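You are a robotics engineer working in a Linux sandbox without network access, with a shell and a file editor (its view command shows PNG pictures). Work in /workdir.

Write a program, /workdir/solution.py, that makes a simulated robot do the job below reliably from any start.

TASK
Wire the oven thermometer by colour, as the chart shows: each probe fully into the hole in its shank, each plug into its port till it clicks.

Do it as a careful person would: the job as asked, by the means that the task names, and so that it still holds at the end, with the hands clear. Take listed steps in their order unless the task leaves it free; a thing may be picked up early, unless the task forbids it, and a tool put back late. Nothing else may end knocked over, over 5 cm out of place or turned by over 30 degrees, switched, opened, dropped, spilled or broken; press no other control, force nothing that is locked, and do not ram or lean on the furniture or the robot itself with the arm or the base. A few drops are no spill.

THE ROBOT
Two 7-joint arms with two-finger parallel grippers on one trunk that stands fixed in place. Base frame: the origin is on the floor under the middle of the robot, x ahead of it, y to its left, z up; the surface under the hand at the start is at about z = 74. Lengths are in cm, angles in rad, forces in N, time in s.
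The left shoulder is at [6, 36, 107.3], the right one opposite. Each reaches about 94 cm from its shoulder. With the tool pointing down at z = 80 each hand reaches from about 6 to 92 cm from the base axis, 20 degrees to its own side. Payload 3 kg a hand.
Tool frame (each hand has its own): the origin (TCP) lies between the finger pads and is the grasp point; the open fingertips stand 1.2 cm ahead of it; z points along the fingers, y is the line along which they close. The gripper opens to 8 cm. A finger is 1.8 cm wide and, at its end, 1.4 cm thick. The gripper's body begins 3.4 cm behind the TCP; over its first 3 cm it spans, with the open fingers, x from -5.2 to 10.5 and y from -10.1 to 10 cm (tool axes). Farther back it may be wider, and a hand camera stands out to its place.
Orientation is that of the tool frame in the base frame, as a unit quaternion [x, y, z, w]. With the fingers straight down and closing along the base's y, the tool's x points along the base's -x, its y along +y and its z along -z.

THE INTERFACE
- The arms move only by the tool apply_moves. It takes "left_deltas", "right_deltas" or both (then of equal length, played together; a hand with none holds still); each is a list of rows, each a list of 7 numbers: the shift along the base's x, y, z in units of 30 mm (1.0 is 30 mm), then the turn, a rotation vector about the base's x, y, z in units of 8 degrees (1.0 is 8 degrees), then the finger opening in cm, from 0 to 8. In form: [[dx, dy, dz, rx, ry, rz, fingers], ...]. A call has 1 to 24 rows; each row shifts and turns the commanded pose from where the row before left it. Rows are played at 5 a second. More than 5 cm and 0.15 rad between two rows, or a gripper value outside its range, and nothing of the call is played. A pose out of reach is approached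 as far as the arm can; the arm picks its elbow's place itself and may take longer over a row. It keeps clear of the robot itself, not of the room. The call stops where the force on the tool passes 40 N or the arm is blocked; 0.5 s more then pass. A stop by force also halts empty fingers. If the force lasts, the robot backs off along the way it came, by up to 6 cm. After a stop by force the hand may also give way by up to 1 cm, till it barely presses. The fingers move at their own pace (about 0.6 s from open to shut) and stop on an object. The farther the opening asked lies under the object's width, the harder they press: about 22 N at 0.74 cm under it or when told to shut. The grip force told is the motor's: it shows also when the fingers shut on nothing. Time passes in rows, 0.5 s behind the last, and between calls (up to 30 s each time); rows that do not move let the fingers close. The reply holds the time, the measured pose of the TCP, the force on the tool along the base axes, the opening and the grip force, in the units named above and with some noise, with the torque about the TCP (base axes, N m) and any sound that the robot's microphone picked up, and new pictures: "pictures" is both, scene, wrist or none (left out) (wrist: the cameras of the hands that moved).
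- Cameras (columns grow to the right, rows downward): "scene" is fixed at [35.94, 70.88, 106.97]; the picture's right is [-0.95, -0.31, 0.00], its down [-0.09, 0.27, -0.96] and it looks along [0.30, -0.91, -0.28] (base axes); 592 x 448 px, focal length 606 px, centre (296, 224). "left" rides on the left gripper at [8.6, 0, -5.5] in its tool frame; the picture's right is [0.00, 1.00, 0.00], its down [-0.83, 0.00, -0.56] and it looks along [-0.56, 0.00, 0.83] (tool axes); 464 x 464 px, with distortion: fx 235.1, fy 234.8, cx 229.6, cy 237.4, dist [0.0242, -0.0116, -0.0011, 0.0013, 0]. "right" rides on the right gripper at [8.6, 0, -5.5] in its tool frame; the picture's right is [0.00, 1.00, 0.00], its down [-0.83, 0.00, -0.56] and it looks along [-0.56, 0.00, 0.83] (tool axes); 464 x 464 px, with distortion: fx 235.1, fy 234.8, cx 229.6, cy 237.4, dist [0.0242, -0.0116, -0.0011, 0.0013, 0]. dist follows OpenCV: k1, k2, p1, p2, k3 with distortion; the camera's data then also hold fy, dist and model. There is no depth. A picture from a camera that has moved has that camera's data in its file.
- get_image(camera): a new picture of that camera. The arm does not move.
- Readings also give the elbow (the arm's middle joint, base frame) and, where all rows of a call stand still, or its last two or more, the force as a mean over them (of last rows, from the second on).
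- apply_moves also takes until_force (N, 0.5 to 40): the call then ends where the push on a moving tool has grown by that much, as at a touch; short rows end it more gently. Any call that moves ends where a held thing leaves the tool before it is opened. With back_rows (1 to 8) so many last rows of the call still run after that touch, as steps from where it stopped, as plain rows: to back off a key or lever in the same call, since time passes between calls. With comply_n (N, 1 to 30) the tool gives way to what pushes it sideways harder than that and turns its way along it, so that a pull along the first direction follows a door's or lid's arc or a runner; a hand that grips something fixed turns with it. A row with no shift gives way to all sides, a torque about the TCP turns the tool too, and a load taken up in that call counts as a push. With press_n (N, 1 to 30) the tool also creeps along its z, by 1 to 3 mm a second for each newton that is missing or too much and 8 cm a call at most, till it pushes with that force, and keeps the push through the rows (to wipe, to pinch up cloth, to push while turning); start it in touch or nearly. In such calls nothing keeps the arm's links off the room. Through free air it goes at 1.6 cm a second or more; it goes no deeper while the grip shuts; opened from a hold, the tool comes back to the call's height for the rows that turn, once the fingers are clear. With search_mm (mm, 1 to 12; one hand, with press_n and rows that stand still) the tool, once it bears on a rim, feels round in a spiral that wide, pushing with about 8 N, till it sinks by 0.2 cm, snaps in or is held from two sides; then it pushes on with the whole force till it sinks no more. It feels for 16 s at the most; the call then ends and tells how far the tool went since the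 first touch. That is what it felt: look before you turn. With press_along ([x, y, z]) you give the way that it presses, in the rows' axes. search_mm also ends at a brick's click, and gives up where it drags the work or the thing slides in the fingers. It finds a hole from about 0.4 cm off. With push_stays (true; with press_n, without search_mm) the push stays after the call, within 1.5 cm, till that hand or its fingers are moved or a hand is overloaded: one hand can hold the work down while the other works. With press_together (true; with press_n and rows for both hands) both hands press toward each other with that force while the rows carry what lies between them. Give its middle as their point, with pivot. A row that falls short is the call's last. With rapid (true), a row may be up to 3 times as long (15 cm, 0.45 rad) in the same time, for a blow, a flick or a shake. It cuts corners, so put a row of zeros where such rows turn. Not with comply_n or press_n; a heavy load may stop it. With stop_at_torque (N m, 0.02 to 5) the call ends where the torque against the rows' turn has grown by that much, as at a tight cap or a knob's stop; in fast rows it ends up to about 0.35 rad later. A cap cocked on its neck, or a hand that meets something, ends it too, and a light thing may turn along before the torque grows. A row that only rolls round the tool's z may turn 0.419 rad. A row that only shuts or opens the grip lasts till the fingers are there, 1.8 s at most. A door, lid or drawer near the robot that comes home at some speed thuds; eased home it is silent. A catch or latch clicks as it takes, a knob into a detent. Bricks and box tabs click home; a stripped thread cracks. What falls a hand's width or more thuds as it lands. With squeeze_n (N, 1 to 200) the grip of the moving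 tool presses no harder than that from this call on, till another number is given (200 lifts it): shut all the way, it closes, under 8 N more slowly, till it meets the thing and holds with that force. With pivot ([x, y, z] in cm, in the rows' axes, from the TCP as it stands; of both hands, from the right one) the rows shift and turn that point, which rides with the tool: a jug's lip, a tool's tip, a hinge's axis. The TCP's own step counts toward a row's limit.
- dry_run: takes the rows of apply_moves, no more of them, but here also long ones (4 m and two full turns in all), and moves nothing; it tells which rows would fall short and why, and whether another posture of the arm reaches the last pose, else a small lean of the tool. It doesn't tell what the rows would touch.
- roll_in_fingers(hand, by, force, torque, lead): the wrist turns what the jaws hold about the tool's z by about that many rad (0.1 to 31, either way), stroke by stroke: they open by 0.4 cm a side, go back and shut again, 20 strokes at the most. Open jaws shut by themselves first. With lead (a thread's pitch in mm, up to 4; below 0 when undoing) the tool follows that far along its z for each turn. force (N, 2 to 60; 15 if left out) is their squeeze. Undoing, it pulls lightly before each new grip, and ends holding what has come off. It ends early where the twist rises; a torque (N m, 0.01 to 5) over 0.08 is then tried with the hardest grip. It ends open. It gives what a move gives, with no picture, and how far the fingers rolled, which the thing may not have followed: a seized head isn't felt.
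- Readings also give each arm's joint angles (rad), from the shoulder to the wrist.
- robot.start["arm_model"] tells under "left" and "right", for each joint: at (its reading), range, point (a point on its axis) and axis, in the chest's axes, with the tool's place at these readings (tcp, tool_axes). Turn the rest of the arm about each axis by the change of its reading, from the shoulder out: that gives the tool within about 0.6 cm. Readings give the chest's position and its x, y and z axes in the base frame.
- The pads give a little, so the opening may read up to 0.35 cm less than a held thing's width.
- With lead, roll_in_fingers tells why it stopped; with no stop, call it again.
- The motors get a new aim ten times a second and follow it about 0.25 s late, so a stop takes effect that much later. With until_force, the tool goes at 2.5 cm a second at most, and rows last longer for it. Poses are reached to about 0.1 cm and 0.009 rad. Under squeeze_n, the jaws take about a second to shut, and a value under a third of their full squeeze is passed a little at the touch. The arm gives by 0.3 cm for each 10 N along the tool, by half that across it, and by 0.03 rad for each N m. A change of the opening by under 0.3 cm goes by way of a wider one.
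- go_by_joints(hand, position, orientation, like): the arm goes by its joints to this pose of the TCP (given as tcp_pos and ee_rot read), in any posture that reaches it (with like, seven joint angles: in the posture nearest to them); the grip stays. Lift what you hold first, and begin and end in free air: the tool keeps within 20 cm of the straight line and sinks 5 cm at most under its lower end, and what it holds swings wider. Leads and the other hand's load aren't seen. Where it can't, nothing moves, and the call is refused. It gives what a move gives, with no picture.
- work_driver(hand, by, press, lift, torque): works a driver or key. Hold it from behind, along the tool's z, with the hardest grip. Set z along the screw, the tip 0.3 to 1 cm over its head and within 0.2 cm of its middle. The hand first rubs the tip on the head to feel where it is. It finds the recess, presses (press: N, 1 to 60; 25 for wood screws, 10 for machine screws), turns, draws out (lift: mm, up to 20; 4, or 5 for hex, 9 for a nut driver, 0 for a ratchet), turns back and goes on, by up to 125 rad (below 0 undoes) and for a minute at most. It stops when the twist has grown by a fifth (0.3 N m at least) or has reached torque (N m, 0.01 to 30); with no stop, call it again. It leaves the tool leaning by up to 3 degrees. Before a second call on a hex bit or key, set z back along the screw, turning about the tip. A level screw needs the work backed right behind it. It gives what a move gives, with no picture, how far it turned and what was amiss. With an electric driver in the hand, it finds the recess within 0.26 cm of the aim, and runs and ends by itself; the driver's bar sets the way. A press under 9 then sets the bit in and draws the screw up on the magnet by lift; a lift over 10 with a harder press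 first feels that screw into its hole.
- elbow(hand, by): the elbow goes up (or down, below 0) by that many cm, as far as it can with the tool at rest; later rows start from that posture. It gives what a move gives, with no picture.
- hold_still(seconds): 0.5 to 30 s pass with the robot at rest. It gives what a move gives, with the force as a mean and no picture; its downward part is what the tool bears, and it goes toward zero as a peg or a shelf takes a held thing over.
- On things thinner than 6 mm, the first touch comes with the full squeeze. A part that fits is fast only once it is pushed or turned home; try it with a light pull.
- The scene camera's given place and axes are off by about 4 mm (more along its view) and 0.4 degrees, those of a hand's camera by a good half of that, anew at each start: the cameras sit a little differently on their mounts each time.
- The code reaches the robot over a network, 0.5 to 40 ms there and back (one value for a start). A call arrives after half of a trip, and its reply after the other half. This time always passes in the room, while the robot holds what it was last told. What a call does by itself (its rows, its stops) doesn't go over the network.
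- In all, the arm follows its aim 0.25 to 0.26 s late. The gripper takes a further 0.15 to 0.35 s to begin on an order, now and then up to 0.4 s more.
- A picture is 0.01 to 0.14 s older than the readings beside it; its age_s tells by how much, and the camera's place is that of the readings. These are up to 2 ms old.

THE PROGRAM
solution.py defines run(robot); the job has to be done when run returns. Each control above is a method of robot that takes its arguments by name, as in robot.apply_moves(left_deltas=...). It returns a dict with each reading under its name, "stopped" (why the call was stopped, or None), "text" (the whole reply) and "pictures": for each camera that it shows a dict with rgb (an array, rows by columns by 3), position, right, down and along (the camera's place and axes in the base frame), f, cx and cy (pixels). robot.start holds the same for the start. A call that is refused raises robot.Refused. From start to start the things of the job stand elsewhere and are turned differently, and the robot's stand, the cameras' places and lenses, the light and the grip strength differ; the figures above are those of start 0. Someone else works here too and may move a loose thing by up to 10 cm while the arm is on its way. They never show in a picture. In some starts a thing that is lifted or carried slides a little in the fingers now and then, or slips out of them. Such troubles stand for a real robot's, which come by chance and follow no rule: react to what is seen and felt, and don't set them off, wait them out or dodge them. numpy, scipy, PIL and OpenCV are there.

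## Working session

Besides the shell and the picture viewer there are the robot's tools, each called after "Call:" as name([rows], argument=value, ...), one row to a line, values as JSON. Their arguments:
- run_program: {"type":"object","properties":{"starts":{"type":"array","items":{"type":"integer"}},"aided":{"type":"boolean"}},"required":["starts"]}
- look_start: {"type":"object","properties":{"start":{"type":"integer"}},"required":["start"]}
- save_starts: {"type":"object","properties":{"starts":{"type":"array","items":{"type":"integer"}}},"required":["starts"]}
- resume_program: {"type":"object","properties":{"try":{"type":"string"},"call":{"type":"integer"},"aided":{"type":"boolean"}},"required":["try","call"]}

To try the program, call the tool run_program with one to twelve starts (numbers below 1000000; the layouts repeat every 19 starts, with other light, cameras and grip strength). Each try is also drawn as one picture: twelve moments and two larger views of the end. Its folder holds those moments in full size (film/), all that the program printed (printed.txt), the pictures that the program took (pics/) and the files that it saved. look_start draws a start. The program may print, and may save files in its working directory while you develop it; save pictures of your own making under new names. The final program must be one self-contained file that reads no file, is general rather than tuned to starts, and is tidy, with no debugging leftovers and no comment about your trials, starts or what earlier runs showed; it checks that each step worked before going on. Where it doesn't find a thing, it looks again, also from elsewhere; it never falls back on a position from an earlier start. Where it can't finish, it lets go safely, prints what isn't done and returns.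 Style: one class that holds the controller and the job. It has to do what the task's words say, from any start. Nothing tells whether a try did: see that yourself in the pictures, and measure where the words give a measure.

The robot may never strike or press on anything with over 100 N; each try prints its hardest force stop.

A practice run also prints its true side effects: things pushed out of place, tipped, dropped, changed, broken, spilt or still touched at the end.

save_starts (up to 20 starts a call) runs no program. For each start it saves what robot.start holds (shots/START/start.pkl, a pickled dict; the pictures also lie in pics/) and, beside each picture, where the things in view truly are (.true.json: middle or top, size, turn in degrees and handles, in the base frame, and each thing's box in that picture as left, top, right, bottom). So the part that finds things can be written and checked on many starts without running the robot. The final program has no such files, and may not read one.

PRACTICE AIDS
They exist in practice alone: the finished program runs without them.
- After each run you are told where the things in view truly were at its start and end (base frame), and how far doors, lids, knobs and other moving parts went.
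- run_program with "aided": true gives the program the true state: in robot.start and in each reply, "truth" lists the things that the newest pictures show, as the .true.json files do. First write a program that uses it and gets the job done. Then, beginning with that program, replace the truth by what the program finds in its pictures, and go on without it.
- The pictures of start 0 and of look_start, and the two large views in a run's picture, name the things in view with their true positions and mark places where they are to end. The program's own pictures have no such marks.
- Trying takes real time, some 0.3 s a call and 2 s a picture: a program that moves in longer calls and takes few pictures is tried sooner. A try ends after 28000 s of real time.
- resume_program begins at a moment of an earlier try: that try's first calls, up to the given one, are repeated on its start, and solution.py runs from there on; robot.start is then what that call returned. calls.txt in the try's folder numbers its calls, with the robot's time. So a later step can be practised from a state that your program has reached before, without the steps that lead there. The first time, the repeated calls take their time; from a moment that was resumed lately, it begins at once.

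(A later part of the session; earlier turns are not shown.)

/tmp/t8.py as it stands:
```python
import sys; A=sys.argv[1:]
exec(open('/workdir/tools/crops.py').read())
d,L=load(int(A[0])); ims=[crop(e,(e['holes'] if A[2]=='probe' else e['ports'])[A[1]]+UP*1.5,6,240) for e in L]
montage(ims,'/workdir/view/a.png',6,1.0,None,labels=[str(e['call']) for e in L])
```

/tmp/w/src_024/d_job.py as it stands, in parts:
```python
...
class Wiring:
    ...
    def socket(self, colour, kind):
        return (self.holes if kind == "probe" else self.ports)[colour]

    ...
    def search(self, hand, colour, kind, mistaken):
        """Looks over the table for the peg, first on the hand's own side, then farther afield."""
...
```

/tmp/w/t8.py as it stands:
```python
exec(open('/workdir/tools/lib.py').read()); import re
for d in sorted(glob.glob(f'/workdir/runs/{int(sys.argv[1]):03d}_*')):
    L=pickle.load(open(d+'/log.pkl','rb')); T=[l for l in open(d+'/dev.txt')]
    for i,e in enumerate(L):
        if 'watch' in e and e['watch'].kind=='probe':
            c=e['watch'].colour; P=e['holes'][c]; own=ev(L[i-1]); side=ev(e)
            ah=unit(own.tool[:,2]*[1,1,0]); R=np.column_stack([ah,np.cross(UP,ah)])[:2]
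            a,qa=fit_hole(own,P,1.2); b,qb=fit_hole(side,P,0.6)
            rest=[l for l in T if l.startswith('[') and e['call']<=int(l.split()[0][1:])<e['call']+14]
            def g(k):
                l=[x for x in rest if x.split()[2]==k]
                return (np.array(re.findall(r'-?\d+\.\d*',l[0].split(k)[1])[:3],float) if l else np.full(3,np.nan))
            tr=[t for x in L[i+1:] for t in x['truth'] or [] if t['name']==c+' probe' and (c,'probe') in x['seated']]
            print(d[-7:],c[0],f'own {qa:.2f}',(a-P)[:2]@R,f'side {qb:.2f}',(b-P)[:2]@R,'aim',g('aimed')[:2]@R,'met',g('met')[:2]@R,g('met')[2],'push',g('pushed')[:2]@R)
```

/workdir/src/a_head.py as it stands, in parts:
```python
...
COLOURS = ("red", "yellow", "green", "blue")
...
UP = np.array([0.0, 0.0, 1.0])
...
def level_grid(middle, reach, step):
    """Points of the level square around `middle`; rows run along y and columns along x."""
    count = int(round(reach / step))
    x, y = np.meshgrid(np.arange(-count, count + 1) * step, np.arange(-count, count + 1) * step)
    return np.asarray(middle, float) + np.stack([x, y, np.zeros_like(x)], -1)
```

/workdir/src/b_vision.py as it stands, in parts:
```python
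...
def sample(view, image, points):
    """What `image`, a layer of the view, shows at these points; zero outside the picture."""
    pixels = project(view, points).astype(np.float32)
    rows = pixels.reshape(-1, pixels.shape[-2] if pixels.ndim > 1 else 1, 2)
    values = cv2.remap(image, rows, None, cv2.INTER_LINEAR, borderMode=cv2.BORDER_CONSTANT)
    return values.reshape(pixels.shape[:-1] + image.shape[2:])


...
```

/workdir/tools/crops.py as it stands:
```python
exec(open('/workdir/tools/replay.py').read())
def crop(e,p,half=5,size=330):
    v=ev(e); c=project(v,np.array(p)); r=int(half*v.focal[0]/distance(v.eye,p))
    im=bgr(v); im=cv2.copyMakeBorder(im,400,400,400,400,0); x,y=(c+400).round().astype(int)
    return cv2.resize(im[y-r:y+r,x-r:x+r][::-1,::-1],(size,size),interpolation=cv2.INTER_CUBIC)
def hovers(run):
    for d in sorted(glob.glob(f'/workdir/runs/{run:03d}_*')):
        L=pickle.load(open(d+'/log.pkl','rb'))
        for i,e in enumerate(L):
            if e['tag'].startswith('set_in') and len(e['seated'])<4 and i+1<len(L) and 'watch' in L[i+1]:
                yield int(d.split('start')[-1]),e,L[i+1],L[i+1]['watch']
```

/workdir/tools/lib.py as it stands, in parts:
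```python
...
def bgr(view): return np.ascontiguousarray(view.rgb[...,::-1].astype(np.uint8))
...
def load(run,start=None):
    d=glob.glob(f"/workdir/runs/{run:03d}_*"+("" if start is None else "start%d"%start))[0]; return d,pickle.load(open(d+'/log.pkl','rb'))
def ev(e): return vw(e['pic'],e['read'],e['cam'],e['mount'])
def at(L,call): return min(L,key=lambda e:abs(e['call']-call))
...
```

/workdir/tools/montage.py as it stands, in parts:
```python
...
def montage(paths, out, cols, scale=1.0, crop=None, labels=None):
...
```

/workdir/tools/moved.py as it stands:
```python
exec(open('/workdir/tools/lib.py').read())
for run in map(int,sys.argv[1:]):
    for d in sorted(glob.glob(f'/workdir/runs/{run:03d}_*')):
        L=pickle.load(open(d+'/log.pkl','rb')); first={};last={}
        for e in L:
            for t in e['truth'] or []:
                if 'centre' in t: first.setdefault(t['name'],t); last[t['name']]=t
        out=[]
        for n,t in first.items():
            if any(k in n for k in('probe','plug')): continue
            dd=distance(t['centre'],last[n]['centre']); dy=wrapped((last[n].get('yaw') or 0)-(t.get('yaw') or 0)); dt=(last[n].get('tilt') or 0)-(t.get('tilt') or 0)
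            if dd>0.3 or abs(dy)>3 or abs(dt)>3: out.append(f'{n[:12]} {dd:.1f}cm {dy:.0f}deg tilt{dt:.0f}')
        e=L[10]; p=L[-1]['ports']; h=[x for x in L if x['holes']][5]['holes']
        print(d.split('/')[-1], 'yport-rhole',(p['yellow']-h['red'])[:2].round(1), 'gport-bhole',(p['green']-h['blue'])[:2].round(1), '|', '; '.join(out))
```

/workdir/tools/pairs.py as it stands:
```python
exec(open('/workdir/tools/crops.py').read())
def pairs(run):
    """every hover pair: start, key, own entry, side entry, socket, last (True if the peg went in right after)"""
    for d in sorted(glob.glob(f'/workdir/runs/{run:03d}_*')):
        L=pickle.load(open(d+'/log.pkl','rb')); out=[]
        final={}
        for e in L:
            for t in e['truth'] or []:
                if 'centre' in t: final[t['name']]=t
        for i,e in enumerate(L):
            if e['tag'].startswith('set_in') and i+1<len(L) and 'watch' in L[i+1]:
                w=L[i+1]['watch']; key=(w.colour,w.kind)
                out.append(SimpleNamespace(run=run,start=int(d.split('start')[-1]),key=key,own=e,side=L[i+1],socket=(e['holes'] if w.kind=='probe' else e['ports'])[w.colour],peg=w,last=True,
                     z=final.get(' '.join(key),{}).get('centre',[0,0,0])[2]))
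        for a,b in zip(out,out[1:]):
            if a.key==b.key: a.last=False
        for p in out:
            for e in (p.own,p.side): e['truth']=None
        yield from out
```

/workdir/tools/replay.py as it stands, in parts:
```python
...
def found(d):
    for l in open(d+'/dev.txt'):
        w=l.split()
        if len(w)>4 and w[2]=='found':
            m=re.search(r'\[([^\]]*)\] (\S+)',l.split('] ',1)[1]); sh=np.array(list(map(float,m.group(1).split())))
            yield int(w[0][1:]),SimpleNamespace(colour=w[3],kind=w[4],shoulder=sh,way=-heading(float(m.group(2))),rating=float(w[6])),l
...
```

View /workdir/view/a.png

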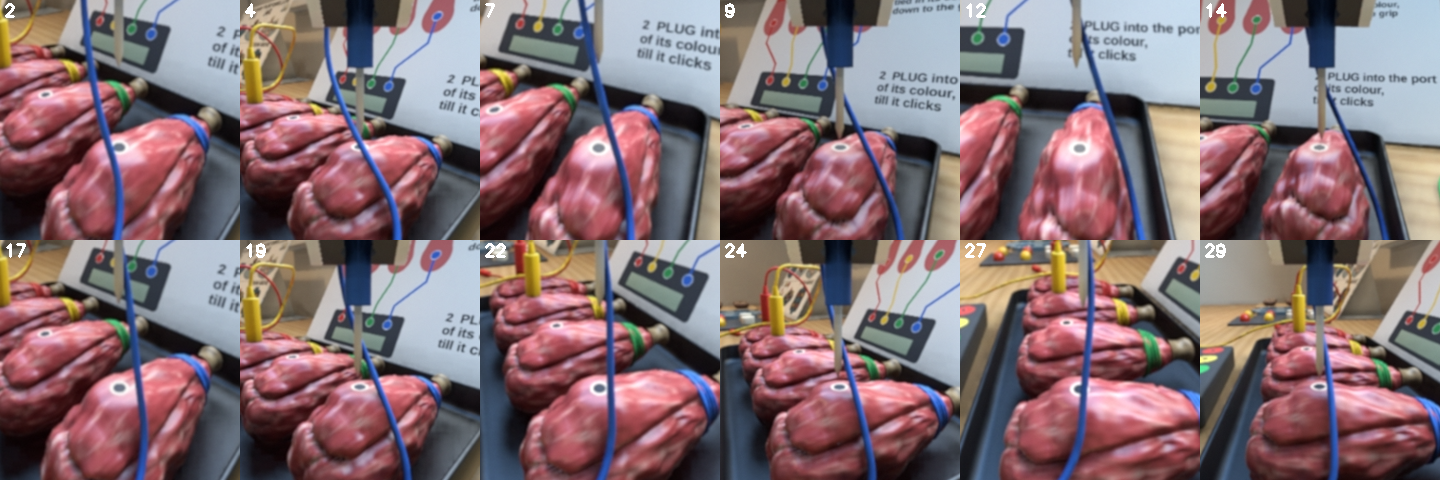

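Call:
resume_program(try="024_start41", call=254, aided=true)

```text
start 41: the program ran to its end; ended at 469 s after 30 calls; force stops 0; side effects: red plug is still touched; picture: runs/026_start41/film.png
truly, at the start (base frame, cm): red probe lead middle [68.5, 28.4, 74.3]; red plug middle [55.9, 36.1, 74.6], turned 66.0 degrees; red probe middle [55.9, 31.6, 74.6], turned 70.0 degrees; yellow probe lead middle [59.4, 24.1, 74.3]; yellow plug middle [44.9, 21.9, 74.6], turned 105.0 degrees; yellow probe middle [47.5, 18.5, 74.6], turned 106.0 degrees; green probe lead middle [64.2, -4.1, 77.5]; green plug middle [52.1, -10.5, 74.6], turned 126.0 degrees; green probe middle [55.7, -12.8, 74.6], turned 126.0 degrees; blue probe lead middle [58.7, -23.0, 74.2]; blue plug middle [44.4, -26.5, 74.6], turned 111.0 degrees; blue probe middle [47.3, -29.7, 74.6], turned 111.0 degrees; blue-tied lamb shank middle [73.7, -10.5, 77.2], turned -5.0 degrees; red-tied lamb shank middle [75.3, 9.8, 77.2], turned -5.0 degrees; yellow-tied lamb shank middle [74.8, 3.0, 77.2], turned -5.0 degrees; oven thermometer middle [58.1, 1.0, 75.6], turned -85.0 degrees
truly, at the end (base frame, cm): red probe lead middle [63.8, 7.5, 81.1]; red plug middle [59.4, 5.8, 83.8], turned 177.0 degrees; red probe middle [72.2, 9.9, 80.6], turned 44.0 degrees; yellow probe lead middle [67.9, 6.1, 81.4]; yellow plug middle [59.7, 2.7, 78.3], turned 112.0 degrees; yellow probe middle [71.7, 3.2, 80.6], turned -74.0 degrees; green probe lead middle [67.2, -13.2, 79.2]; green plug middle [52.9, -8.1, 74.6], turned -153.0 degrees; green probe middle [71.1, -3.6, 80.6], turned 90.0 degrees; blue probe lead middle [60.8, -12.5, 77.8]; blue plug middle [44.0, -25.4, 74.6],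 turned -64.0 degrees; blue probe middle [70.5, -10.3, 80.6], turned 136.0 degrees; oven thermometer middle [58.1, 1.0, 75.6], turned -85.0 degrees; yellow-tied lamb shank middle [74.8, 3.1, 77.2], turned -4.0 degrees; red-tied lamb shank middle [75.3, 9.8, 77.2], turned -5.0 degrees; green-tied lamb shank middle [74.2, -3.7, 77.2], turned -5.0 degrees
```

```bash
cd /workdir && cat runs/026_start41/dev.txt; python3 /tmp/t8.py 26 red plug
```

```text
[2 438s] trace 0.91 [0.9 0.8 0.6 0.5 0.2 0.3]
[2 438s] hover 0 0.60
[4 440s] trace 0.70 [1.1 0.7 0.3 0.4 0.1 0.5]
[4 440s] aim 0 0.30
[7 443s] trace 0.99 [2.1 1.9 1.6 1.4 1.2 0.9]
[7 443s] hover 16 1.60
[9 446s] trace 0.73 [2.5 1.7 0.9 0.1 0.5 0.2]
[9 446s] aim 16 0.90
[11 448s] short left ([58.62  6.2  84.55] -30.17 44.92) ([58.72  6.26 84.82] -35.71 44.87) (0.12 0.61 0.39 2.37 0.06 -0.57 -0.33)
[12 449s] trace 0.99 [2.7 2.3 2.1 1.9 1.6 1.3]
[12 449s] hover 32 2.10
[13 450s] short left ([58.62  6.2  81.05] -30.17 44.92) ([58.85  6.19 83.77] -33.52 43.93) (0.24 0.62 0.28 2.35 0.06 -0.57 -0.24)
[14 451s] trace 0.99 [2.8 2.5 2.1 1.7 1.3 0.9]
[14 451s] aim 32 2.10
[17 454s] trace 0.90 [1.4 0.9 1.1 1.  0.8 0.7]
[17 454s] hover 0 0.90
[19 457s] trace 0.64 [ 2.   1.3  0.5  0.2 -0.1  0.4]
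[19 457s] aim 0 None
[22 460s] trace 0.90 [0.6 0.7 0.6 0.6 0.5 0.4]
[22 460s] hover -16 0.50
[24 462s] trace 0.77 [ 2.   1.5  0.8  0.3 -0.2 -0.3]
[24 462s] aim -16 0.80
[27 465s] trace 0.89 [-0.2 -0.5  0.2  0.3  0.4  0.4]
[27 465s] hover -32 -0.10
[29 468s] trace 0.77 [0.7 0.6 0.5 0.4 0.2 0.5]
[29 468s] aim -32 0.50
[30 469s] end cpu 0.89
```

View /workdir/view/a.png

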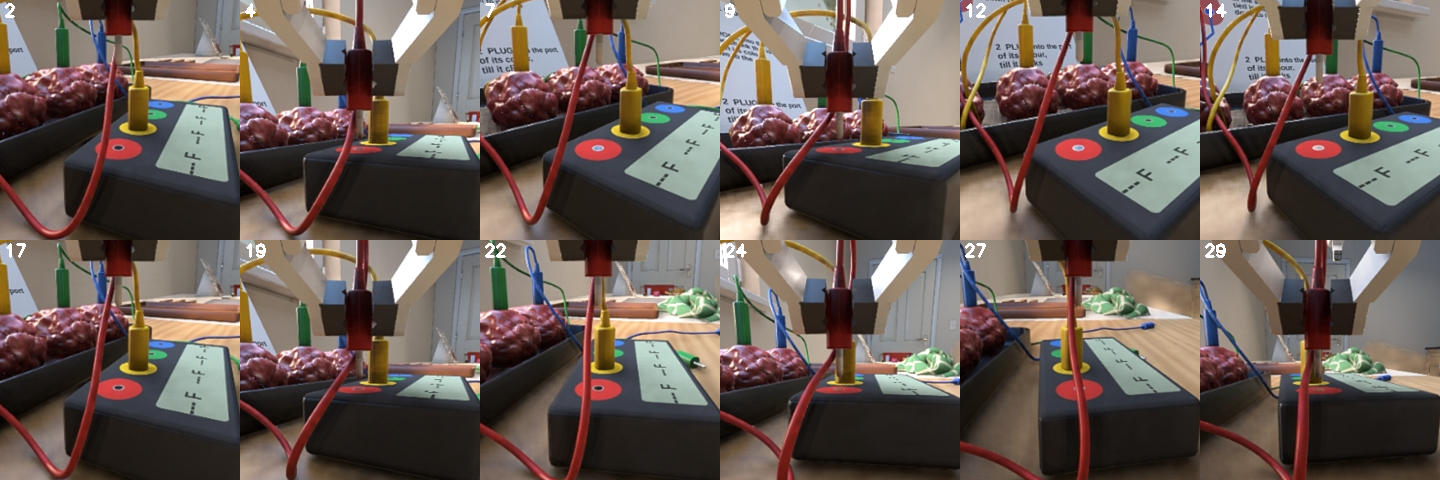

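```bash
cd /workdir && cat > /tmp/t9.py <<'E'
exec(open('/workdir/tools/pairs.py').read())
P=pickle.load(open('/tmp/w/pairs.pkl','rb'))
R=[]
for p in P:
    if not p.last or p.run<11: continue
    V=[ev(p.own),ev(p.side)]
    g=level_grid([0,0,0],1.7,0.1).reshape(-1,3); g=g[np.linalg.norm(g,axis=1)<1.75]
    pts=p.socket+g[None]+UP*np.arange(0.15,3.5,0.15)[:,None,None]
    for c in COLOURS:
        if c==p.key[0] or (c=='red' and p.key[1]=='probe'): continue
        lit=np.minimum(*[sample(v,v.tint[c],pts) for v in V])>0.5
        if lit.sum()>8:
            r=np.linalg.norm(g,axis=1)[None].repeat(len(pts),0)[lit]; h=pts[...,2][lit]-p.socket[2]
            R.append((np.sort(r)[3],h[r.argmin()],p,c,(c,'probe') in p.own['seated'],(c,'plug') in p.own['seated']))
R.sort(key=lambda r:r[0]); ims=[];lab=[]
for r in R:
    p=r[2]; print('%.2f h%.1f'%r[:2],p.run,p.start,p.key,r[3:],p.z)
for r in R[:12]:
    p=r[2]
    for e in (p.own,p.side): ims.append(crop(e,p.socket+UP*1.5,5,240)); lab.append(f"{p.run} s{p.start} {p.key[0]} {r[3]}")
montage(ims,'/workdir/view/a.png',6,1.0,None,labels=lab)
E
python3 /tmp/t9.py
```

```text
0.00 h2.5 17 32 ('yellow', 'plug') ('red', True, False) 78.3
0.10 h2.8 11 2 ('blue', 'plug') ('red', True, True) 78.3
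0.10 h2.5 17 32 ('green', 'plug') ('red', True, True) 78.3
0.10 h3.5 17 32 ('blue', 'plug') ('red', True, True) 78.3
0.14 h1.0 17 20 ('yellow', 'plug') ('green', True, False) 78.3
0.14 h3.3 17 22 ('green', 'plug') ('red', True, True) 78.3
0.14 h2.8 17 27 ('yellow', 'plug') ('red', True, False) 78.3
0.14 h1.0 24 39 ('yellow', 'plug') ('green', True, False) 78.6
0.28 h3.0 11 10 ('green', 'plug') ('red', True, True) 78.3
0.28 h2.7 24 29 ('green', 'plug') ('red', True, True) 78.3
0.28 h1.2 24 70 ('blue', 'plug') ('green', True, True) 78.3
0.30 h3.2 11 14 ('green', 'plug') ('red', True, True) 78.3
0.32 h2.5 24 51 ('yellow', 'plug') ('red', True, False) 78.3
0.36 h2.8 11 6 ('yellow', 'plug') ('red', True, False) 78.3
0.36 h2.5 17 23 ('yellow', 'plug') ('red', True, False) 78.3
0.40 h3.3 17 22 ('yellow', 'plug') ('red', True, False) 78.3
0.41 h2.5 24 70 ('green', 'plug') ('red', True, True) 78.3
0.45 h3.0 11 14 ('yellow', 'plug') ('red', True, False) 78.3
0.50 h3.2 17 27 ('blue', 'plug') ('red', True, True) 78.3
0.51 h2.5 24 70 ('blue', 'plug') ('red', True, True) 78.3
0.54 h2.5 17 27 ('green', 'plug') ('red', True, True) 78.4
0.58 h2.8 11 6 ('green', 'plug') ('red', True, True) 78.3
0.61 h3.2 24 35 ('blue', 'plug') ('green', True, True) 78.3
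0.61 h2.8 24 38 ('green', 'plug') ('red', True, True) 78.3
0.63 h3.0 17 28 ('green', 'plug') ('red', True, True) 78.3
0.67 h3.0 17 23 ('green', 'plug') ('red', True, True) 78.3
0.70 h2.8 17 19 ('green', 'plug') ('red', True, True) 78.3
0.71 h2.8 17 31 ('green', 'plug') ('red', True, True) 78.3
0.71 h2.4 24 41 ('yellow', 'plug') ('red', True, False) 78.3
0.72 h3.0 11 16 ('blue', 'plug') ('green', True, True) 78.3
0.72 h2.7 11 2 ('green', 'plug') ('red', True, True) 78.3
0.73 h2.8 11 0 ('green', 'plug') ('red', True, True) 78.3
0.73 h2.8 11 17 ('yellow', 'plug') ('red', True, False) 78.3
0.76 h2.8 17 20 ('green', 'plug') ('red', True, True) 78.3
0.81 h2.8 24 39 ('blue', 'plug') ('green', True, True) 78.3
0.82 h3.0 11 17 ('green', 'plug') ('red', True, True) 78.3
0.82 h2.7 17 31 ('yellow', 'plug') ('red', True, False) 78.3
0.82 h2.7 24 24 ('yellow', 'plug') ('red', True, False) 78.3
0.85 h2.5 11 5 ('blue', 'plug') ('green', True, True) 78.3
0.85 h2.5 24 25 ('green', 'plug') ('red', True, True) 78.3
0.86 h1.2 11 11 ('red', 'plug') ('yellow', True, True) 78.3
0.86 h1.3 17 31 ('green', 'plug') ('yellow', True, True) 78.3
0.89 h2.5 24 35 ('green', 'plug') ('red', True, True) 78.3
0.90 h2.7 17 21 ('blue', 'plug') ('red', True, True) 78.3
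0.91 h1.5 17 22 ('red', 'plug') ('yellow', True, True) 78.3
0.91 h2.7 17 33 ('green', 'plug') ('red', True, True) 78.3
0.91 h3.0 24 41 ('blue', 'plug') ('green', True, True) 78.3
0.91 h2.1 24 51 ('green', 'plug') ('red', True, True) 78.3
0.92 h2.5 17 21 ('green', 'plug') ('red', True, True) 78.3
0.98 h2.7 24 24 ('green', 'plug') ('red', True, True) 78.3
0.98 h3.0 24 39 ('green', 'plug') ('red', True, True) 78.3
0.99 h3.2 17 20 ('blue', 'plug') ('red', True, True) 78.3
1.00 h2.8 24 36 ('green', 'plug') ('red', True, True) 78.3
1.02 h1.7 17 26 ('red', 'plug') ('yellow', True, True) 78.3
1.03 h2.8 24 37 ('yellow', 'plug') ('red', True, False) 78.3
1.04 h1.0 11 3 ('green', 'plug') ('yellow', True, True) 78.3
1.04 h3.3 17 32 ('blue', 'plug') ('green', True, True) 78.3
1.06 h3.3 11 11 ('green', 'plug') ('red', True, True) 78.4
1.10 h1.7 11 3 ('red', 'plug') ('yellow', True, True) 78.3
1.10 h2.8 17 30 ('green', 'plug') ('red', True, True) 78.3
1.10 h2.7 11 16 ('green', 'plug') ('red', True, True) 78.3
1.12 h3.0 17 22 ('blue', 'plug') ('green', True, True) 78.3
1.12 h3.3 24 34 ('green', 'plug') ('red', True, True) 78.3
1.14 h1.2 17 20 ('green', 'plug') ('yellow', True, True) 78.3
1.14 h3.0 17 31 ('red', 'plug') ('yellow', True, True) 78.3
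1.17 h1.3 17 28 ('red', 'probe') ('yellow', False, False) 80.6
1.20 h3.2 11 15 ('yellow', 'plug') ('red', True, False) 78.3
1.20 h3.2 11 15 ('green', 'plug') ('red', True, True) 78.3
1.20 h2.5 11 2 ('yellow', 'plug') ('red', True, False) 78.4
1.24 h1.8 17 22 ('green', 'plug') ('yellow', True, True) 78.3
1.24 h2.1 17 22 ('blue', 'plug') ('red', True, True) 78.3
1.24 h3.3 24 25 ('yellow', 'plug') ('red', True, False) 78.3
1.25 h3.0 17 28 ('yellow', 'plug') ('red', True, False) 78.3
1.27 h3.0 11 10 ('blue', 'plug') ('red', True, True) 78.3
1.33 h2.8 11 18 ('yellow', 'plug') ('red', True, False) 78.3
1.34 h2.8 24 29 ('blue', 'plug') ('red', True, True) 78.3
1.36 h2.2 17 21 ('yellow', 'plug') ('red', True, False) 78.3
1.36 h2.5 17 26 ('yellow', 'plug') ('red', True, False) 78.3
1.39 h3.0 24 25 ('blue', 'plug') ('red', True, True) 78.3
1.40 h1.7 24 29 ('red', 'plug') ('yellow', True, True) 78.3
1.42 h3.3 11 6 ('blue', 'plug') ('red', True, True) 78.3
1.43 h3.0 24 34 ('yellow', 'plug') ('red', True, False) 78.3
1.48 h3.2 17 28 ('blue', 'plug') ('green', True, True) 78.3
1.48 h0.9 24 38 ('green', 'plug') ('yellow', True, True) 78.3
1.50 h3.2 24 36 ('yellow', 'plug') ('red', True, False) 78.3
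1.51 h2.7 17 19 ('yellow', 'plug') ('red', True, False) 78.3
1.56 h2.4 24 35 ('green', 'plug') ('yellow', True, True) 78.3
1.57 h2.0 17 20 ('blue', 'plug') ('green', True, True) 78.3
1.60 h0.5 11 14 ('blue', 'plug') ('green', True, True) 78.3
1.60 h0.3 17 33 ('green', 'plug') ('yellow', True, True) 78.3
1.61 h1.5 11 10 ('red', 'plug') ('yellow', True, True) 78.3
1.61 h0.3 17 27 ('blue', 'plug') ('green', True, True) 78.3
1.63 h1.0 17 20 ('red', 'plug') ('yellow', True, True) 78.3
1.63 h2.0 17 27 ('green', 'plug') ('yellow', True, True) 78.4
1.65 h0.5 11 18 ('red', 'plug') ('yellow', True, True) 78.3
1.65 h3.5 17 30 ('green', 'probe') ('blue', True, False) 80.6
1.70 h1.8 24 36 ('red', 'plug') ('yellow', True, True) 78.3
1.70 h2.1 24 70 ('green', 'plug') ('yellow', True, True) 78.3
1.71 h1.8 11 16 ('red', 'plug') ('yellow', True, True) 78.3
```

View /workdir/view/a.png

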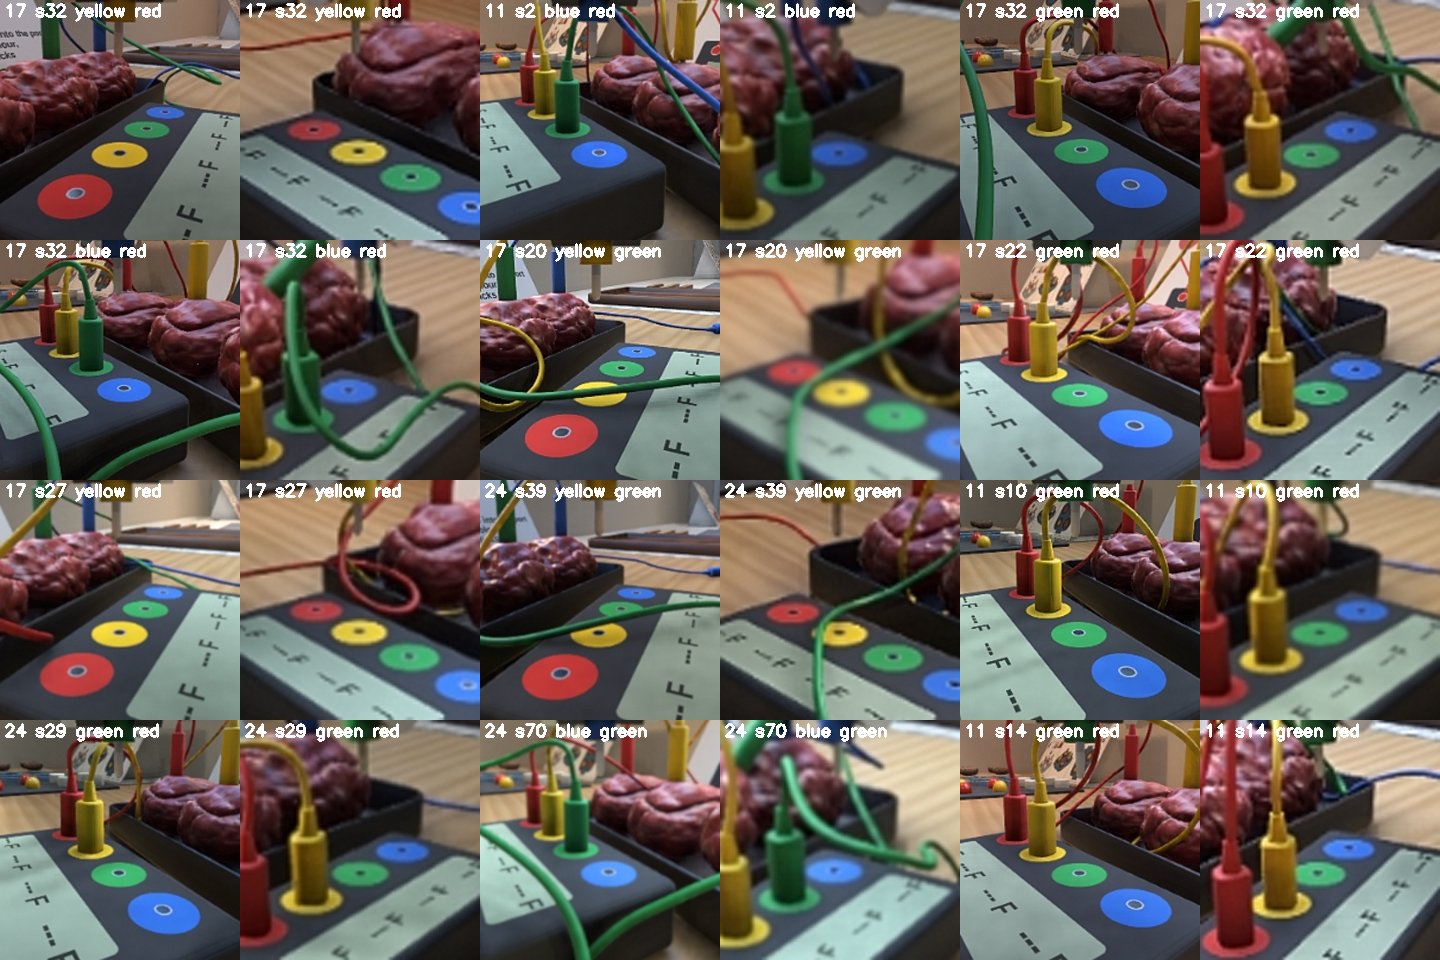

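```bash
cd /workdir && cat > /tmp/t10.py <<'E'
exec(open('/workdir/tools/crops.py').read())
ims=[];lab=[]
for s,lo,hi in((39,165,172),(70,282,330),(37,240,275)):
    d,L=load(24,s)
    for e in L:
        if lo<=e['call']<=hi:
            ims.append(cv2.resize(bgr(ev(e))[::-1,::-1],(330,330),interpolation=cv2.INTER_AREA)); lab.append(f"s{s} {e['call']} {e['cam'][0]} {e['tag'][:18]}")
print(len(ims))
montage(ims,'/workdir/view/a.png',5,1.0,None,labels=lab)
E
python3 /tmp/t10.py; awk -F'[][ ]' '$2>=285 && $2<=330' runs/024_start70/dev.txt | cut -c1-260; python3 tools/brief.py 24 37 | tail -7
```

```text
21
[294 514s] depth (0.70 [65.02 -6.49 74.67] [-0.49  0.87 -0.01] err[-0.04  0.05 -0.01] tilt92 yaw-152.0)
[294 514s] found green plug 0 0.70 [65.07 -6.47 74.6 ] -62.81 err[-0.02  0.06 -0.1 ] tilt92 yaw-152.0 crowding [0.04 0.08 0.71 0.77] flat True handy False
[294 514s] crowding [0.  0.1 0.6 0.6 0.6 0.7 0.7 0.7 0.7 0.  0. ] [0.2 0.2 0.2 0.1 0.1 0.1 0.1 0.1 0.1 0.  0. ]
[297 522s] relocate 1.40 ([64.43 -5.22 75.52] -62.81 20) ([ 55.92 -12.21  75.58] -25.00 20) False 1.57
[303 533s] found green plug 0 0.74 [65.08 -6.5  74.6 ] -61.14 err[0.01 0.03 0.  ] tilt91 yaw-152.0 crowding [0.5  0.68 0.73 0.74] flat True handy False
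[303 533s] crowding [0.5 0.7 0.7 0.7 0.7 0.7 0.7 0.7 0.5 0.  0.1] [0.2 0.1 0.1 0.1 0.1 0.1 0.1 0.1 0.1 0.  0. ]
[307 543s] relocate -1.30 ([65.7  -7.64 75.61] -46.14 20) ([63.77 -9.17 75.67] -40.53 20) False 2.15
[307 543s] CAUGHT
[317 558s] depth (0.70 [65.07 -6.44 74.64] [-0.49  0.87 -0.06] err[0.01 0.01 0.11] tilt90 yaw-149.0)
[317 558s] found green plug 0 0.70 [65.05 -6.43 74.6 ] -59.06 err[0.02 0.02 0.  ] tilt90 yaw-149.0 crowding [0.63 0.42 0.17 0.14] flat True handy False
[317 558s] crowding [0.6 0.3 0.  0.  0.2 0.3 0.3 0.3 0.3 0.  0. ] [0. 0. 0. 0. 0. 0. 0. 0. 0. 0. 0.]
[322 569s] relocate -0.10 ([65.1  -6.52 75.44] -44.06 0) ([ 57.28 -12.84  75.5 ] -25.00 0) True 1.15
[322 569s] lift 1.80
[329 581s] MOVED green-tied lamb shank [-0.6 -2.1 -0.2]
[329 582s] found green plug 0 0.95 [ 57.5  -11.95  74.6 ] -28.25 err[-0.03  0.03  0.  ] tilt90 yaw-118.0 crowding [0.18 0.16 0.1  0.09] flat True handy True
<[141 253s] uncover blue ()> depth 149:br 0.68 reloc1.14 L2 161:br 0.76 took1.20 C17/45/5 W26/115/5 fit0.70/0.35/1.44 p+1.1b2.79 sock0.91/0.06 aim0.13 met1.33 push(0.19,3.56,2N) e1 326s] 
188:gr 0.95 CROWD reloc1.14 L2 200:gr 0.96 took1.17 C17/4/19 W29/102/6 fit0.75/0.52/-0.02 p-0.0b2.99 sock0.90/0.03 aim0.11 met1.23 push(0.09,3.65,2N) e1 399s] 
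231:yl 0.97 took1.16 C11/-62/5 W26/115/6 fit0.59/0.49/-1.15 p-0.1b1.92 sock1.00/0.02 aim0.07 met0.45 push(0.06,1.38,0N) e0 453s] 
258:rl 0.96 took1.18 C11/-62/5 <[267 475s] MOVED red-tied lamb shank [-2.   0.4  0. ]> W26/115/6 fit0.70/0.65/2.70 p+1.1b1.90 sock1.00/0.14 aim0.06 met0.41 push(0.05,1.36,1N) e3 495s] 
288:gl 0.93 reloc1.11 L2 300:gl 0.97 took1.30 C11/62/5 W26/115/6 fit0.64/0.53/5.17 p+3.2b2.05 sock1.00/0.07 aim0.01 met0.17 sear(0.02,1.07,-0N) push(0.01,1.44,0N) e1 569s] 
325:bl 0.76 reloc1.26 L2 337:bl 0.80 took1.17 C11/62/5 W26/115/6 fit0.60/0.41/3.35 p+1.4b1.80 sock1.00/0.02 aim0.06 met0.13 sear(0.07,1.39,-0N) e0 633s] 
<[361 637s] review ()> <[362 641s] end cpu 23.80>
```

View /workdir/view/a.png

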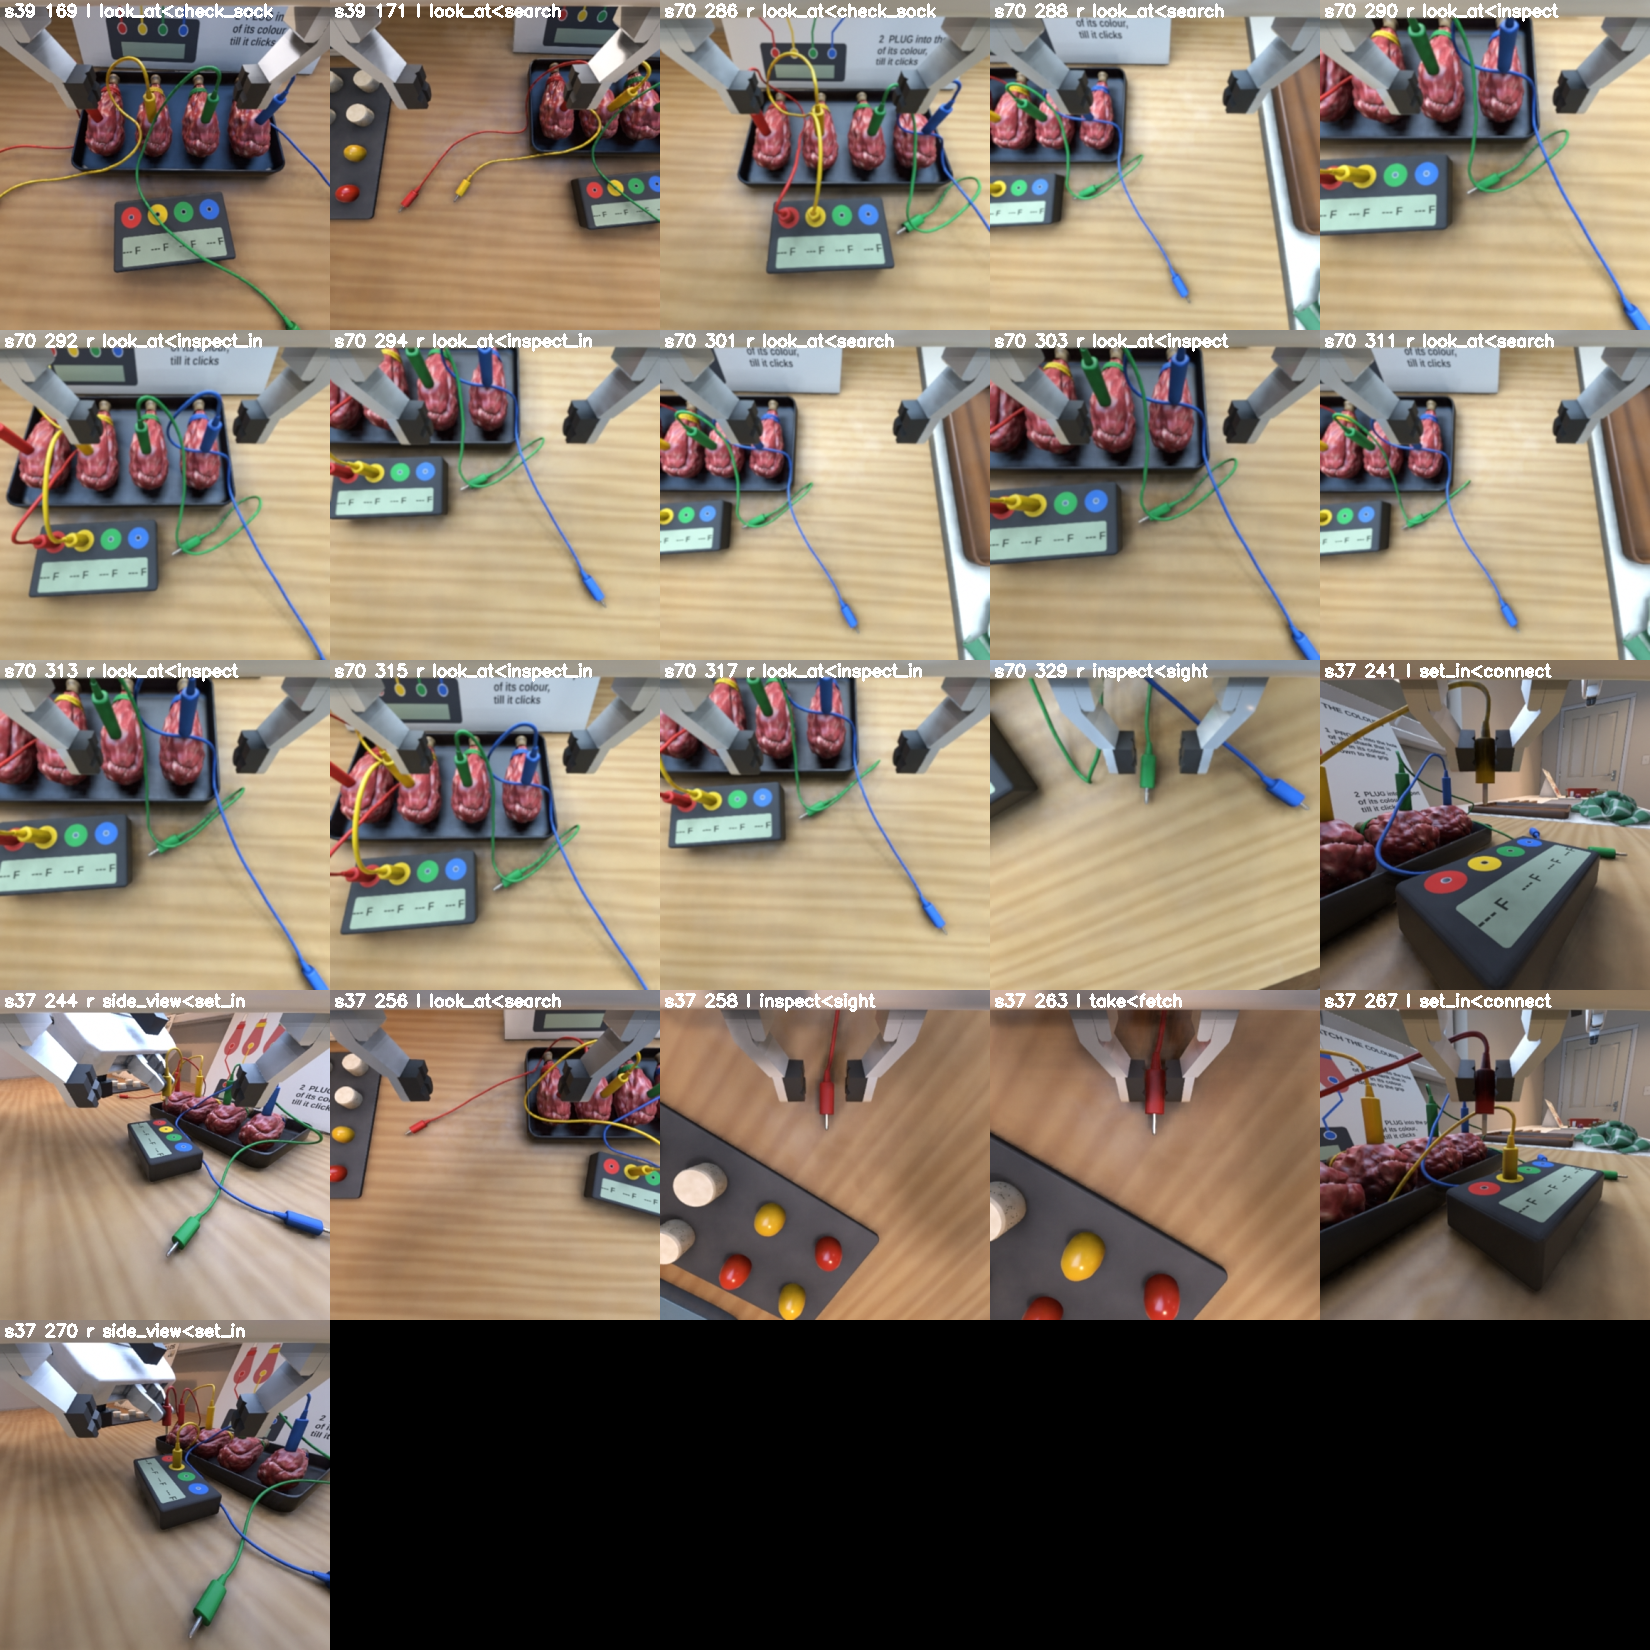

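```bash
cd /workdir && cat > /tmp/t11.py <<'E'
exec(open('/workdir/tools/crops.py').read())
rows=[]
for run in (11,17,24):
  for d in sorted(glob.glob(f'/workdir/runs/{run:03d}_*')):
    L=pickle.load(open(d+'/log.pkl','rb')); s=int(d.split('start')[-1]); first={}
    for e in L:
        for t in e['truth'] or []:
            if 'centre' in t: first.setdefault(t['name'],t)
    H=[e for e in L if e['holes']][3]['holes']; seen={}
    for call,peg,l in found(d):
        if peg.kind!='plug': continue
        cr=max(map(float,re.search(r'crowding \[(.*?)\]',l).group(1).split()))
        seen.setdefault(peg.colour,[]).append((peg,cr,'handy True' in l))
    out=[]
    for c in COLOURS:
        if c not in seen: continue
        p0=np.array(first[c+' plug']['centre'])-H[c]; p=seen[c][0][0].shoulder-H[c]
        out.append('%s0(%3.0f,%3.0f) %4.1f n%d%s'%(c[0],p0[0],p0[1],np.linalg.norm(p[:2]),len(seen[c])-1,'C' if max(x[1] for x in seen[c])>0.4 else ' '))
    rows.append((s%19,run,s,' | '.join(out)))
for r in sorted(rows): print('L%2d %d s%2d %s'%r)
E
python3 /tmp/t11.py
```

```text
L 0 11 s 0 r0(-23, 16) 29.1 n0  | y0(-23, 12) 27.7 n0  | g0(-14,-13) 19.3 n2C | b0(-25,-14) 30.0 n0 
L 0 17 s19 r0(-23, 16) 29.1 n0  | y0(-23, 12) 27.2 n0  | g0(-14,-13) 18.2 n3C | b0(-25,-14) 27.4 n0 
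L 0 24 s38 r0(-23, 16) 29.0 n0  | y0(-23, 12) 27.2 n1  | g0(-14,-13) 18.5 n2C | b0(-25,-14) 27.7 n0 
L 1 17 s20 r0(-14, 22) 28.6 n0  | y0(-11, 20) 25.4 n0  | g0(-24, -9) 26.8 n0  | b0(-14,-17) 22.0 n0 
L 1 24 s39 r0(-14, 22) 28.6 n1  | y0(-11, 20) 26.2 n0  | g0(-24, -9) 26.8 n0  | b0(-14,-17) 22.1 n0 
L 2 11 s 2 r0(-22, 16) 24.4 n0  | y0(-12, 23) 27.1 n0  | g0(-24,-17) 30.7 n0  | b0(-11,-13) 18.8 n0 
L 2 17 s21 r0(-22, 16) 24.1 n0  | y0(-12, 23) 27.5 n0  | g0(-24,-17) 31.1 n0  | b0(-11,-13) 19.3 n1 
L 3 11 s 3 r0(-15, 27) 14.4 n1  | y0(-27, 19) 21.8 n1  | g0(-19, -7) 22.1 n1  | b0(-26,-16) 31.7 n0 
L 3 17 s22 r0(-16, 26) 31.7 n0  | y0(-27, 19) 30.6 n0  | g0(-19, -7) 19.9 n0  | b0(-26,-16) 31.6 n0 
L 3 24 s41 r0(-16, 26) 30.5 n0  | y0(-27, 19) 27.9 n0  | g0(-19, -7) 19.2 n1  | b0(-26,-16) 31.6 n0 
L 4 17 s23 r0( -7, 21) 21.6 n0  | y0(-15, 14) 22.3 n0  | g0(-23, -9) 25.2 n1  | b0(-24,-19) 30.6 n0 
L 5 11 s 5 r0(-12, 20) 25.4 n0  | y0(-18, 19) 28.2 n0  | g0(-16,-14) 21.9 n1  | b0(-16,-19) 16.1 n2 
L 5 24 s24 r0(-12, 20) 25.4 n0  | y0(-18, 19) 28.5 n0  | g0(-16,-14) 21.7 n1  | b0(-16,-19) 24.8 n0 
L 6 11 s 6 r0(-24, 21) 33.0 n0  | y0(-25, 12) 28.8 n0  | g0(-25,-14) 27.6 n0  | b0(-15,-12) 20.4 n0 
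L 6 24 s25 r0(-24, 21) 30.1 n0  | y0(-25, 12) 28.8 n0  | g0(-25,-14) 27.9 n0  | b0(-15,-12) 21.7 n0 
L 7 17 s26 r0(-18, 22) 30.5 n0  | y0(-18, 11) 23.4 n0  | g0(-15,-14) 20.7 n1  | b0( -9,-19) 18.4 n0 
L 8 17 s27 r0(-20, 23) 24.6 n0  | y0(-18, 19) 28.8 n0  | g0(-21, -4) 22.3 n1  | b0(-20,-13) 22.9 n0 
L 9 17 s28 r0( -4, 19) 22.1 n0  | y0(-12, 17) 24.2 n0  | g0(-19, -7) 21.4 n1  | b0(-17,-16) 23.5 n0 
L10 11 s10 r0(-25, 19) 32.8 n0  | y0(-26, 10) 29.0 n0  | g0(-23,-13) 27.9 n0  | b0(-22,-15) 27.0 n0 
L10 24 s29 r0(-25, 19) 32.9 n0  | y0(-26, 10) 28.7 n0  | g0(-23,-13) 27.9 n0  | b0(-22,-15) 26.8 n0 
L11 11 s11 r0(-24, 12) 27.3 n5  | y0(-12, 22) 23.0 n2C | g0(-26, -2) 26.8 n1  | b0(-21,-17) 27.7 n0 
L11 17 s30 r0(-24, 12) 28.1 n0  | y0(-12, 22) 24.1 n3C | g0(-26, -2) 26.8 n1  | b0(-21,-17) 27.6 n0 
L12 17 s31 r0(-27, 16) 32.4 n0  | y0(-14, 16) 23.6 n1  | g0(-26, -1) 27.3 n0  | b0(-20,-11) 22.5 n0 
L13 17 s32 r0( -5, 22) 24.3 n0  | y0(-19, 16) 21.3 n2  | g0(-12, -8) 11.9 n2C | b0(-23,-15) 27.4 n0 
L13 24 s51 r0( -5, 22) 25.1 n0  | y0(-19, 16) 26.5 n0  | g0(-12, -7) 15.2 n2  | b0(-23,-15) 27.4 n0 
L13 24 s70 r0( -5, 22) 25.1 n0  | y0(-19, 16) 26.2 n0  | g0(-12, -8) 11.8 n5C | b0(-23,-15) 28.2 n0 
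L14 11 s14 r0(-20, 21) 31.5 n0  | y0(-16, 16) 29.7 n0  | g0(-27, -5) 27.6 n0  | b0(-22,-15) 27.7 n0 
L14 17 s33 r0(-20, 21) 31.5 n0  | y0(-16, 16) 25.9 n1  | g0(-27, -5) 28.3 n0  | b0(-22,-15) 27.8 n0 
L15 11 s15 r0(-21, 23) 32.4 n0  | y0(-26,  9) 28.2 n0  | g0(-25,-15) 28.8 n0  | b0(-26,-20) 33.3 n0 
L15 24 s34 r0(-21, 23) 32.4 n0  | y0(-26,  9) 28.6 n0  | g0(-25,-15) 29.0 n0  | b0(-26,-20) 33.2 n0 
L16 11 s16 r0( -6, 21) 24.4 n0  | y0(-23, 17) 30.6 n0  | g0(-13, -9) 19.2 n1  | b0(-12,-18) 17.7 n0 
L16 24 s35 r0( -6, 21) 24.0 n0  | y0(-23, 17) 30.4 n0  | g0(-13, -9) 15.4 n2  | b0(-12,-18) 10.6 n8 
L17 11 s17 r0( -1, 18) 21.6 n1  | y0(-22, 18) 30.1 n0  | g0(-17,-11) 21.0 n1  | b0(-25,-15) 27.4 n1 
L17 24 s36 r0( -1, 18) 21.6 n0  | y0(-22, 18) 30.0 n0  | g0(-17,-11) 20.7 n1  | b0(-25,-15) 29.3 n0 
L18 11 s18 r0( -3, 22) 25.0 n0  | y0(-24, 13) 29.6 n0  | g0(-21,-12) 23.8 n1  | b0(-20,-16) 27.3 n0 
L18 24 s37 r0( -3, 22) 24.9 n0  | y0(-24, 13) 29.2 n0  | g0(-21,-12) 24.2 n1  | b0(-20,-16) 14.8 n1 
```

```bash
cd /workdir && cat > /tmp/t12.py <<'E'
exec(open('/workdir/tools/crops.py').read())
ims=[];lab=[]
for run,s,c in((17,19,'green'),(24,38,'green'),(17,30,'yellow'),(24,35,'blue'),(24,51,'green')):
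    d,L=load(run,s); F=[(call,peg) for call,peg,l in found(d) if (peg.colour,peg.kind)==(c,'plug')]
    print(s,[(f[0],f[1].shoulder[:2].round(0).tolist()) for f in F])
    e0=[e for e in L if e['call']<F[0][0] and 'search' in e['tag']][-1]
    E=[e0]+[at(L,f[0]) for f in F][:(9 if s==35 else 3)]
    for e in E:
        ims.append(cv2.resize(bgr(ev(e))[::-1,::-1],(300,300),interpolation=cv2.INTER_AREA)); lab.append(f"s{s} {e['call']} {e['cam'][0]} {e['tag'][:18]}")
montage(ims,'/workdir/view/a.png',6,1.0,None,labels=lab)
E
python3 /tmp/t12.py; python3 tools/brief.py 24 35 | tail -5; python3 tools/moved.py 17 24 | cut -d'|' -f2 | sed 's/[a-z]* tomato[^;]*;\?//g; s/[a-z ]*chee[^;]*;\?//g' | nl | grep shank\\\|tied
```

```text
19 [(237, [56.0, -19.0]), (249, [57.0, -28.0]), (261, [63.0, -34.0]), (273, [54.0, -25.0])]
38 [(239, [56.0, -19.0]), (251, [57.0, -28.0]), (263, [63.0, -35.0])]
30 [(194, [53.0, 24.0]), (206, [47.0, 15.0]), (218, [51.0, 22.0]), (230, [61.0, 31.0])]
35 [(289, [61.0, -13.0]), (305, [58.0, -16.0]), (321, [57.0, -18.0]), (337, [58.0, -21.0]), (349, [59.0, -23.0]), (361, [61.0, -25.0]), (373, [63.0, -27.0]), (387, [65.0, -29.0]), (399, [60.0, -27.0])]
51 [(273, [63.0, -9.0]), (285, [57.0, -13.0]), (297, [57.0, -16.0])]
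201:rl 0.97 took1.27 C11/-62/5 W26/115/6 fit0.51/0.65/1.68 p+0.3b1.83 sock1.00/0.01 aim0.01 met0.34 sear(0.03,1.38,1N) e1 402s] 
228:gl 0.97 reloc1.18 L2 240:gl 1.00 took1.18 C10/62/5 W26/115/6 fit0.52/0.49/1.11 p+0.3b1.38 472s] FAILED  False False
263:gl 0.95 took1.17 C11/62/5 W26/115/6 fit0.61/0.47/-13.69 p-12.8b2.02 sock1.00/0.04 aim0.01 met0.52 push(0.05,1.41,0N) e1 513s] 
depth 289:bl 0.83 NOTFLAT reloc1.15 L2 depth 305:bl 0.71 reloc1.16 L2 depth 321:bl 0.71 reloc1.17 L2 depth 337:bl 0.73 reloc1.16 L2 349:bl 0.81 reloc1.18 L2 361:bl 0.74 reloc1.16 L2 373:bl 0.74 reloc1.11 L2 387:bl 0.74 reloc1.12 L2 399:bl 0.82 took1.16 C11/62/5 W26/115/6 fit0.63/0.36/1.18 p+0.4b1.82 sock1.00/0.02 aim0.01 met0.17 sear(0.06,1.39,2N) e1 758s] 
<[423 762s] review ()> <[424 765s] end cpu 38.60>
     1	 green-tied l 0.1cm -5deg tilt0; yellow tomat 9.5cm 0deg tilt0
     2	 green-tied l 0.2cm 5deg tilt0
     4	 yellow-tied  0.2cm 4deg tilt0
     9	 yellow-tied  0.4cm 7deg tilt0; red-tied lam 0.3cm 5deg tilt0
    11	 green-tied l 2.1cm -22deg tilt53; red-tied lam 2.1cm 2deg tilt0; yellow tomat 9.5cm 0deg tilt0
    14	 blue-tied la 0.4cm 2deg tilt0; yellow tomat 9.5cm 0deg tilt0
    15	 yellow-tied  0.2cm 4deg tilt0;
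    17	 yellow-tied  0.2cm 4deg tilt0;
    19	 blue-tied la 0.1cm 5deg tilt0; red-tied lam 2.2cm 23deg tilt0
    24	 green-tied l 2.1cm -25deg tilt47; oven thermom 0.4cm 1deg tilt0
```

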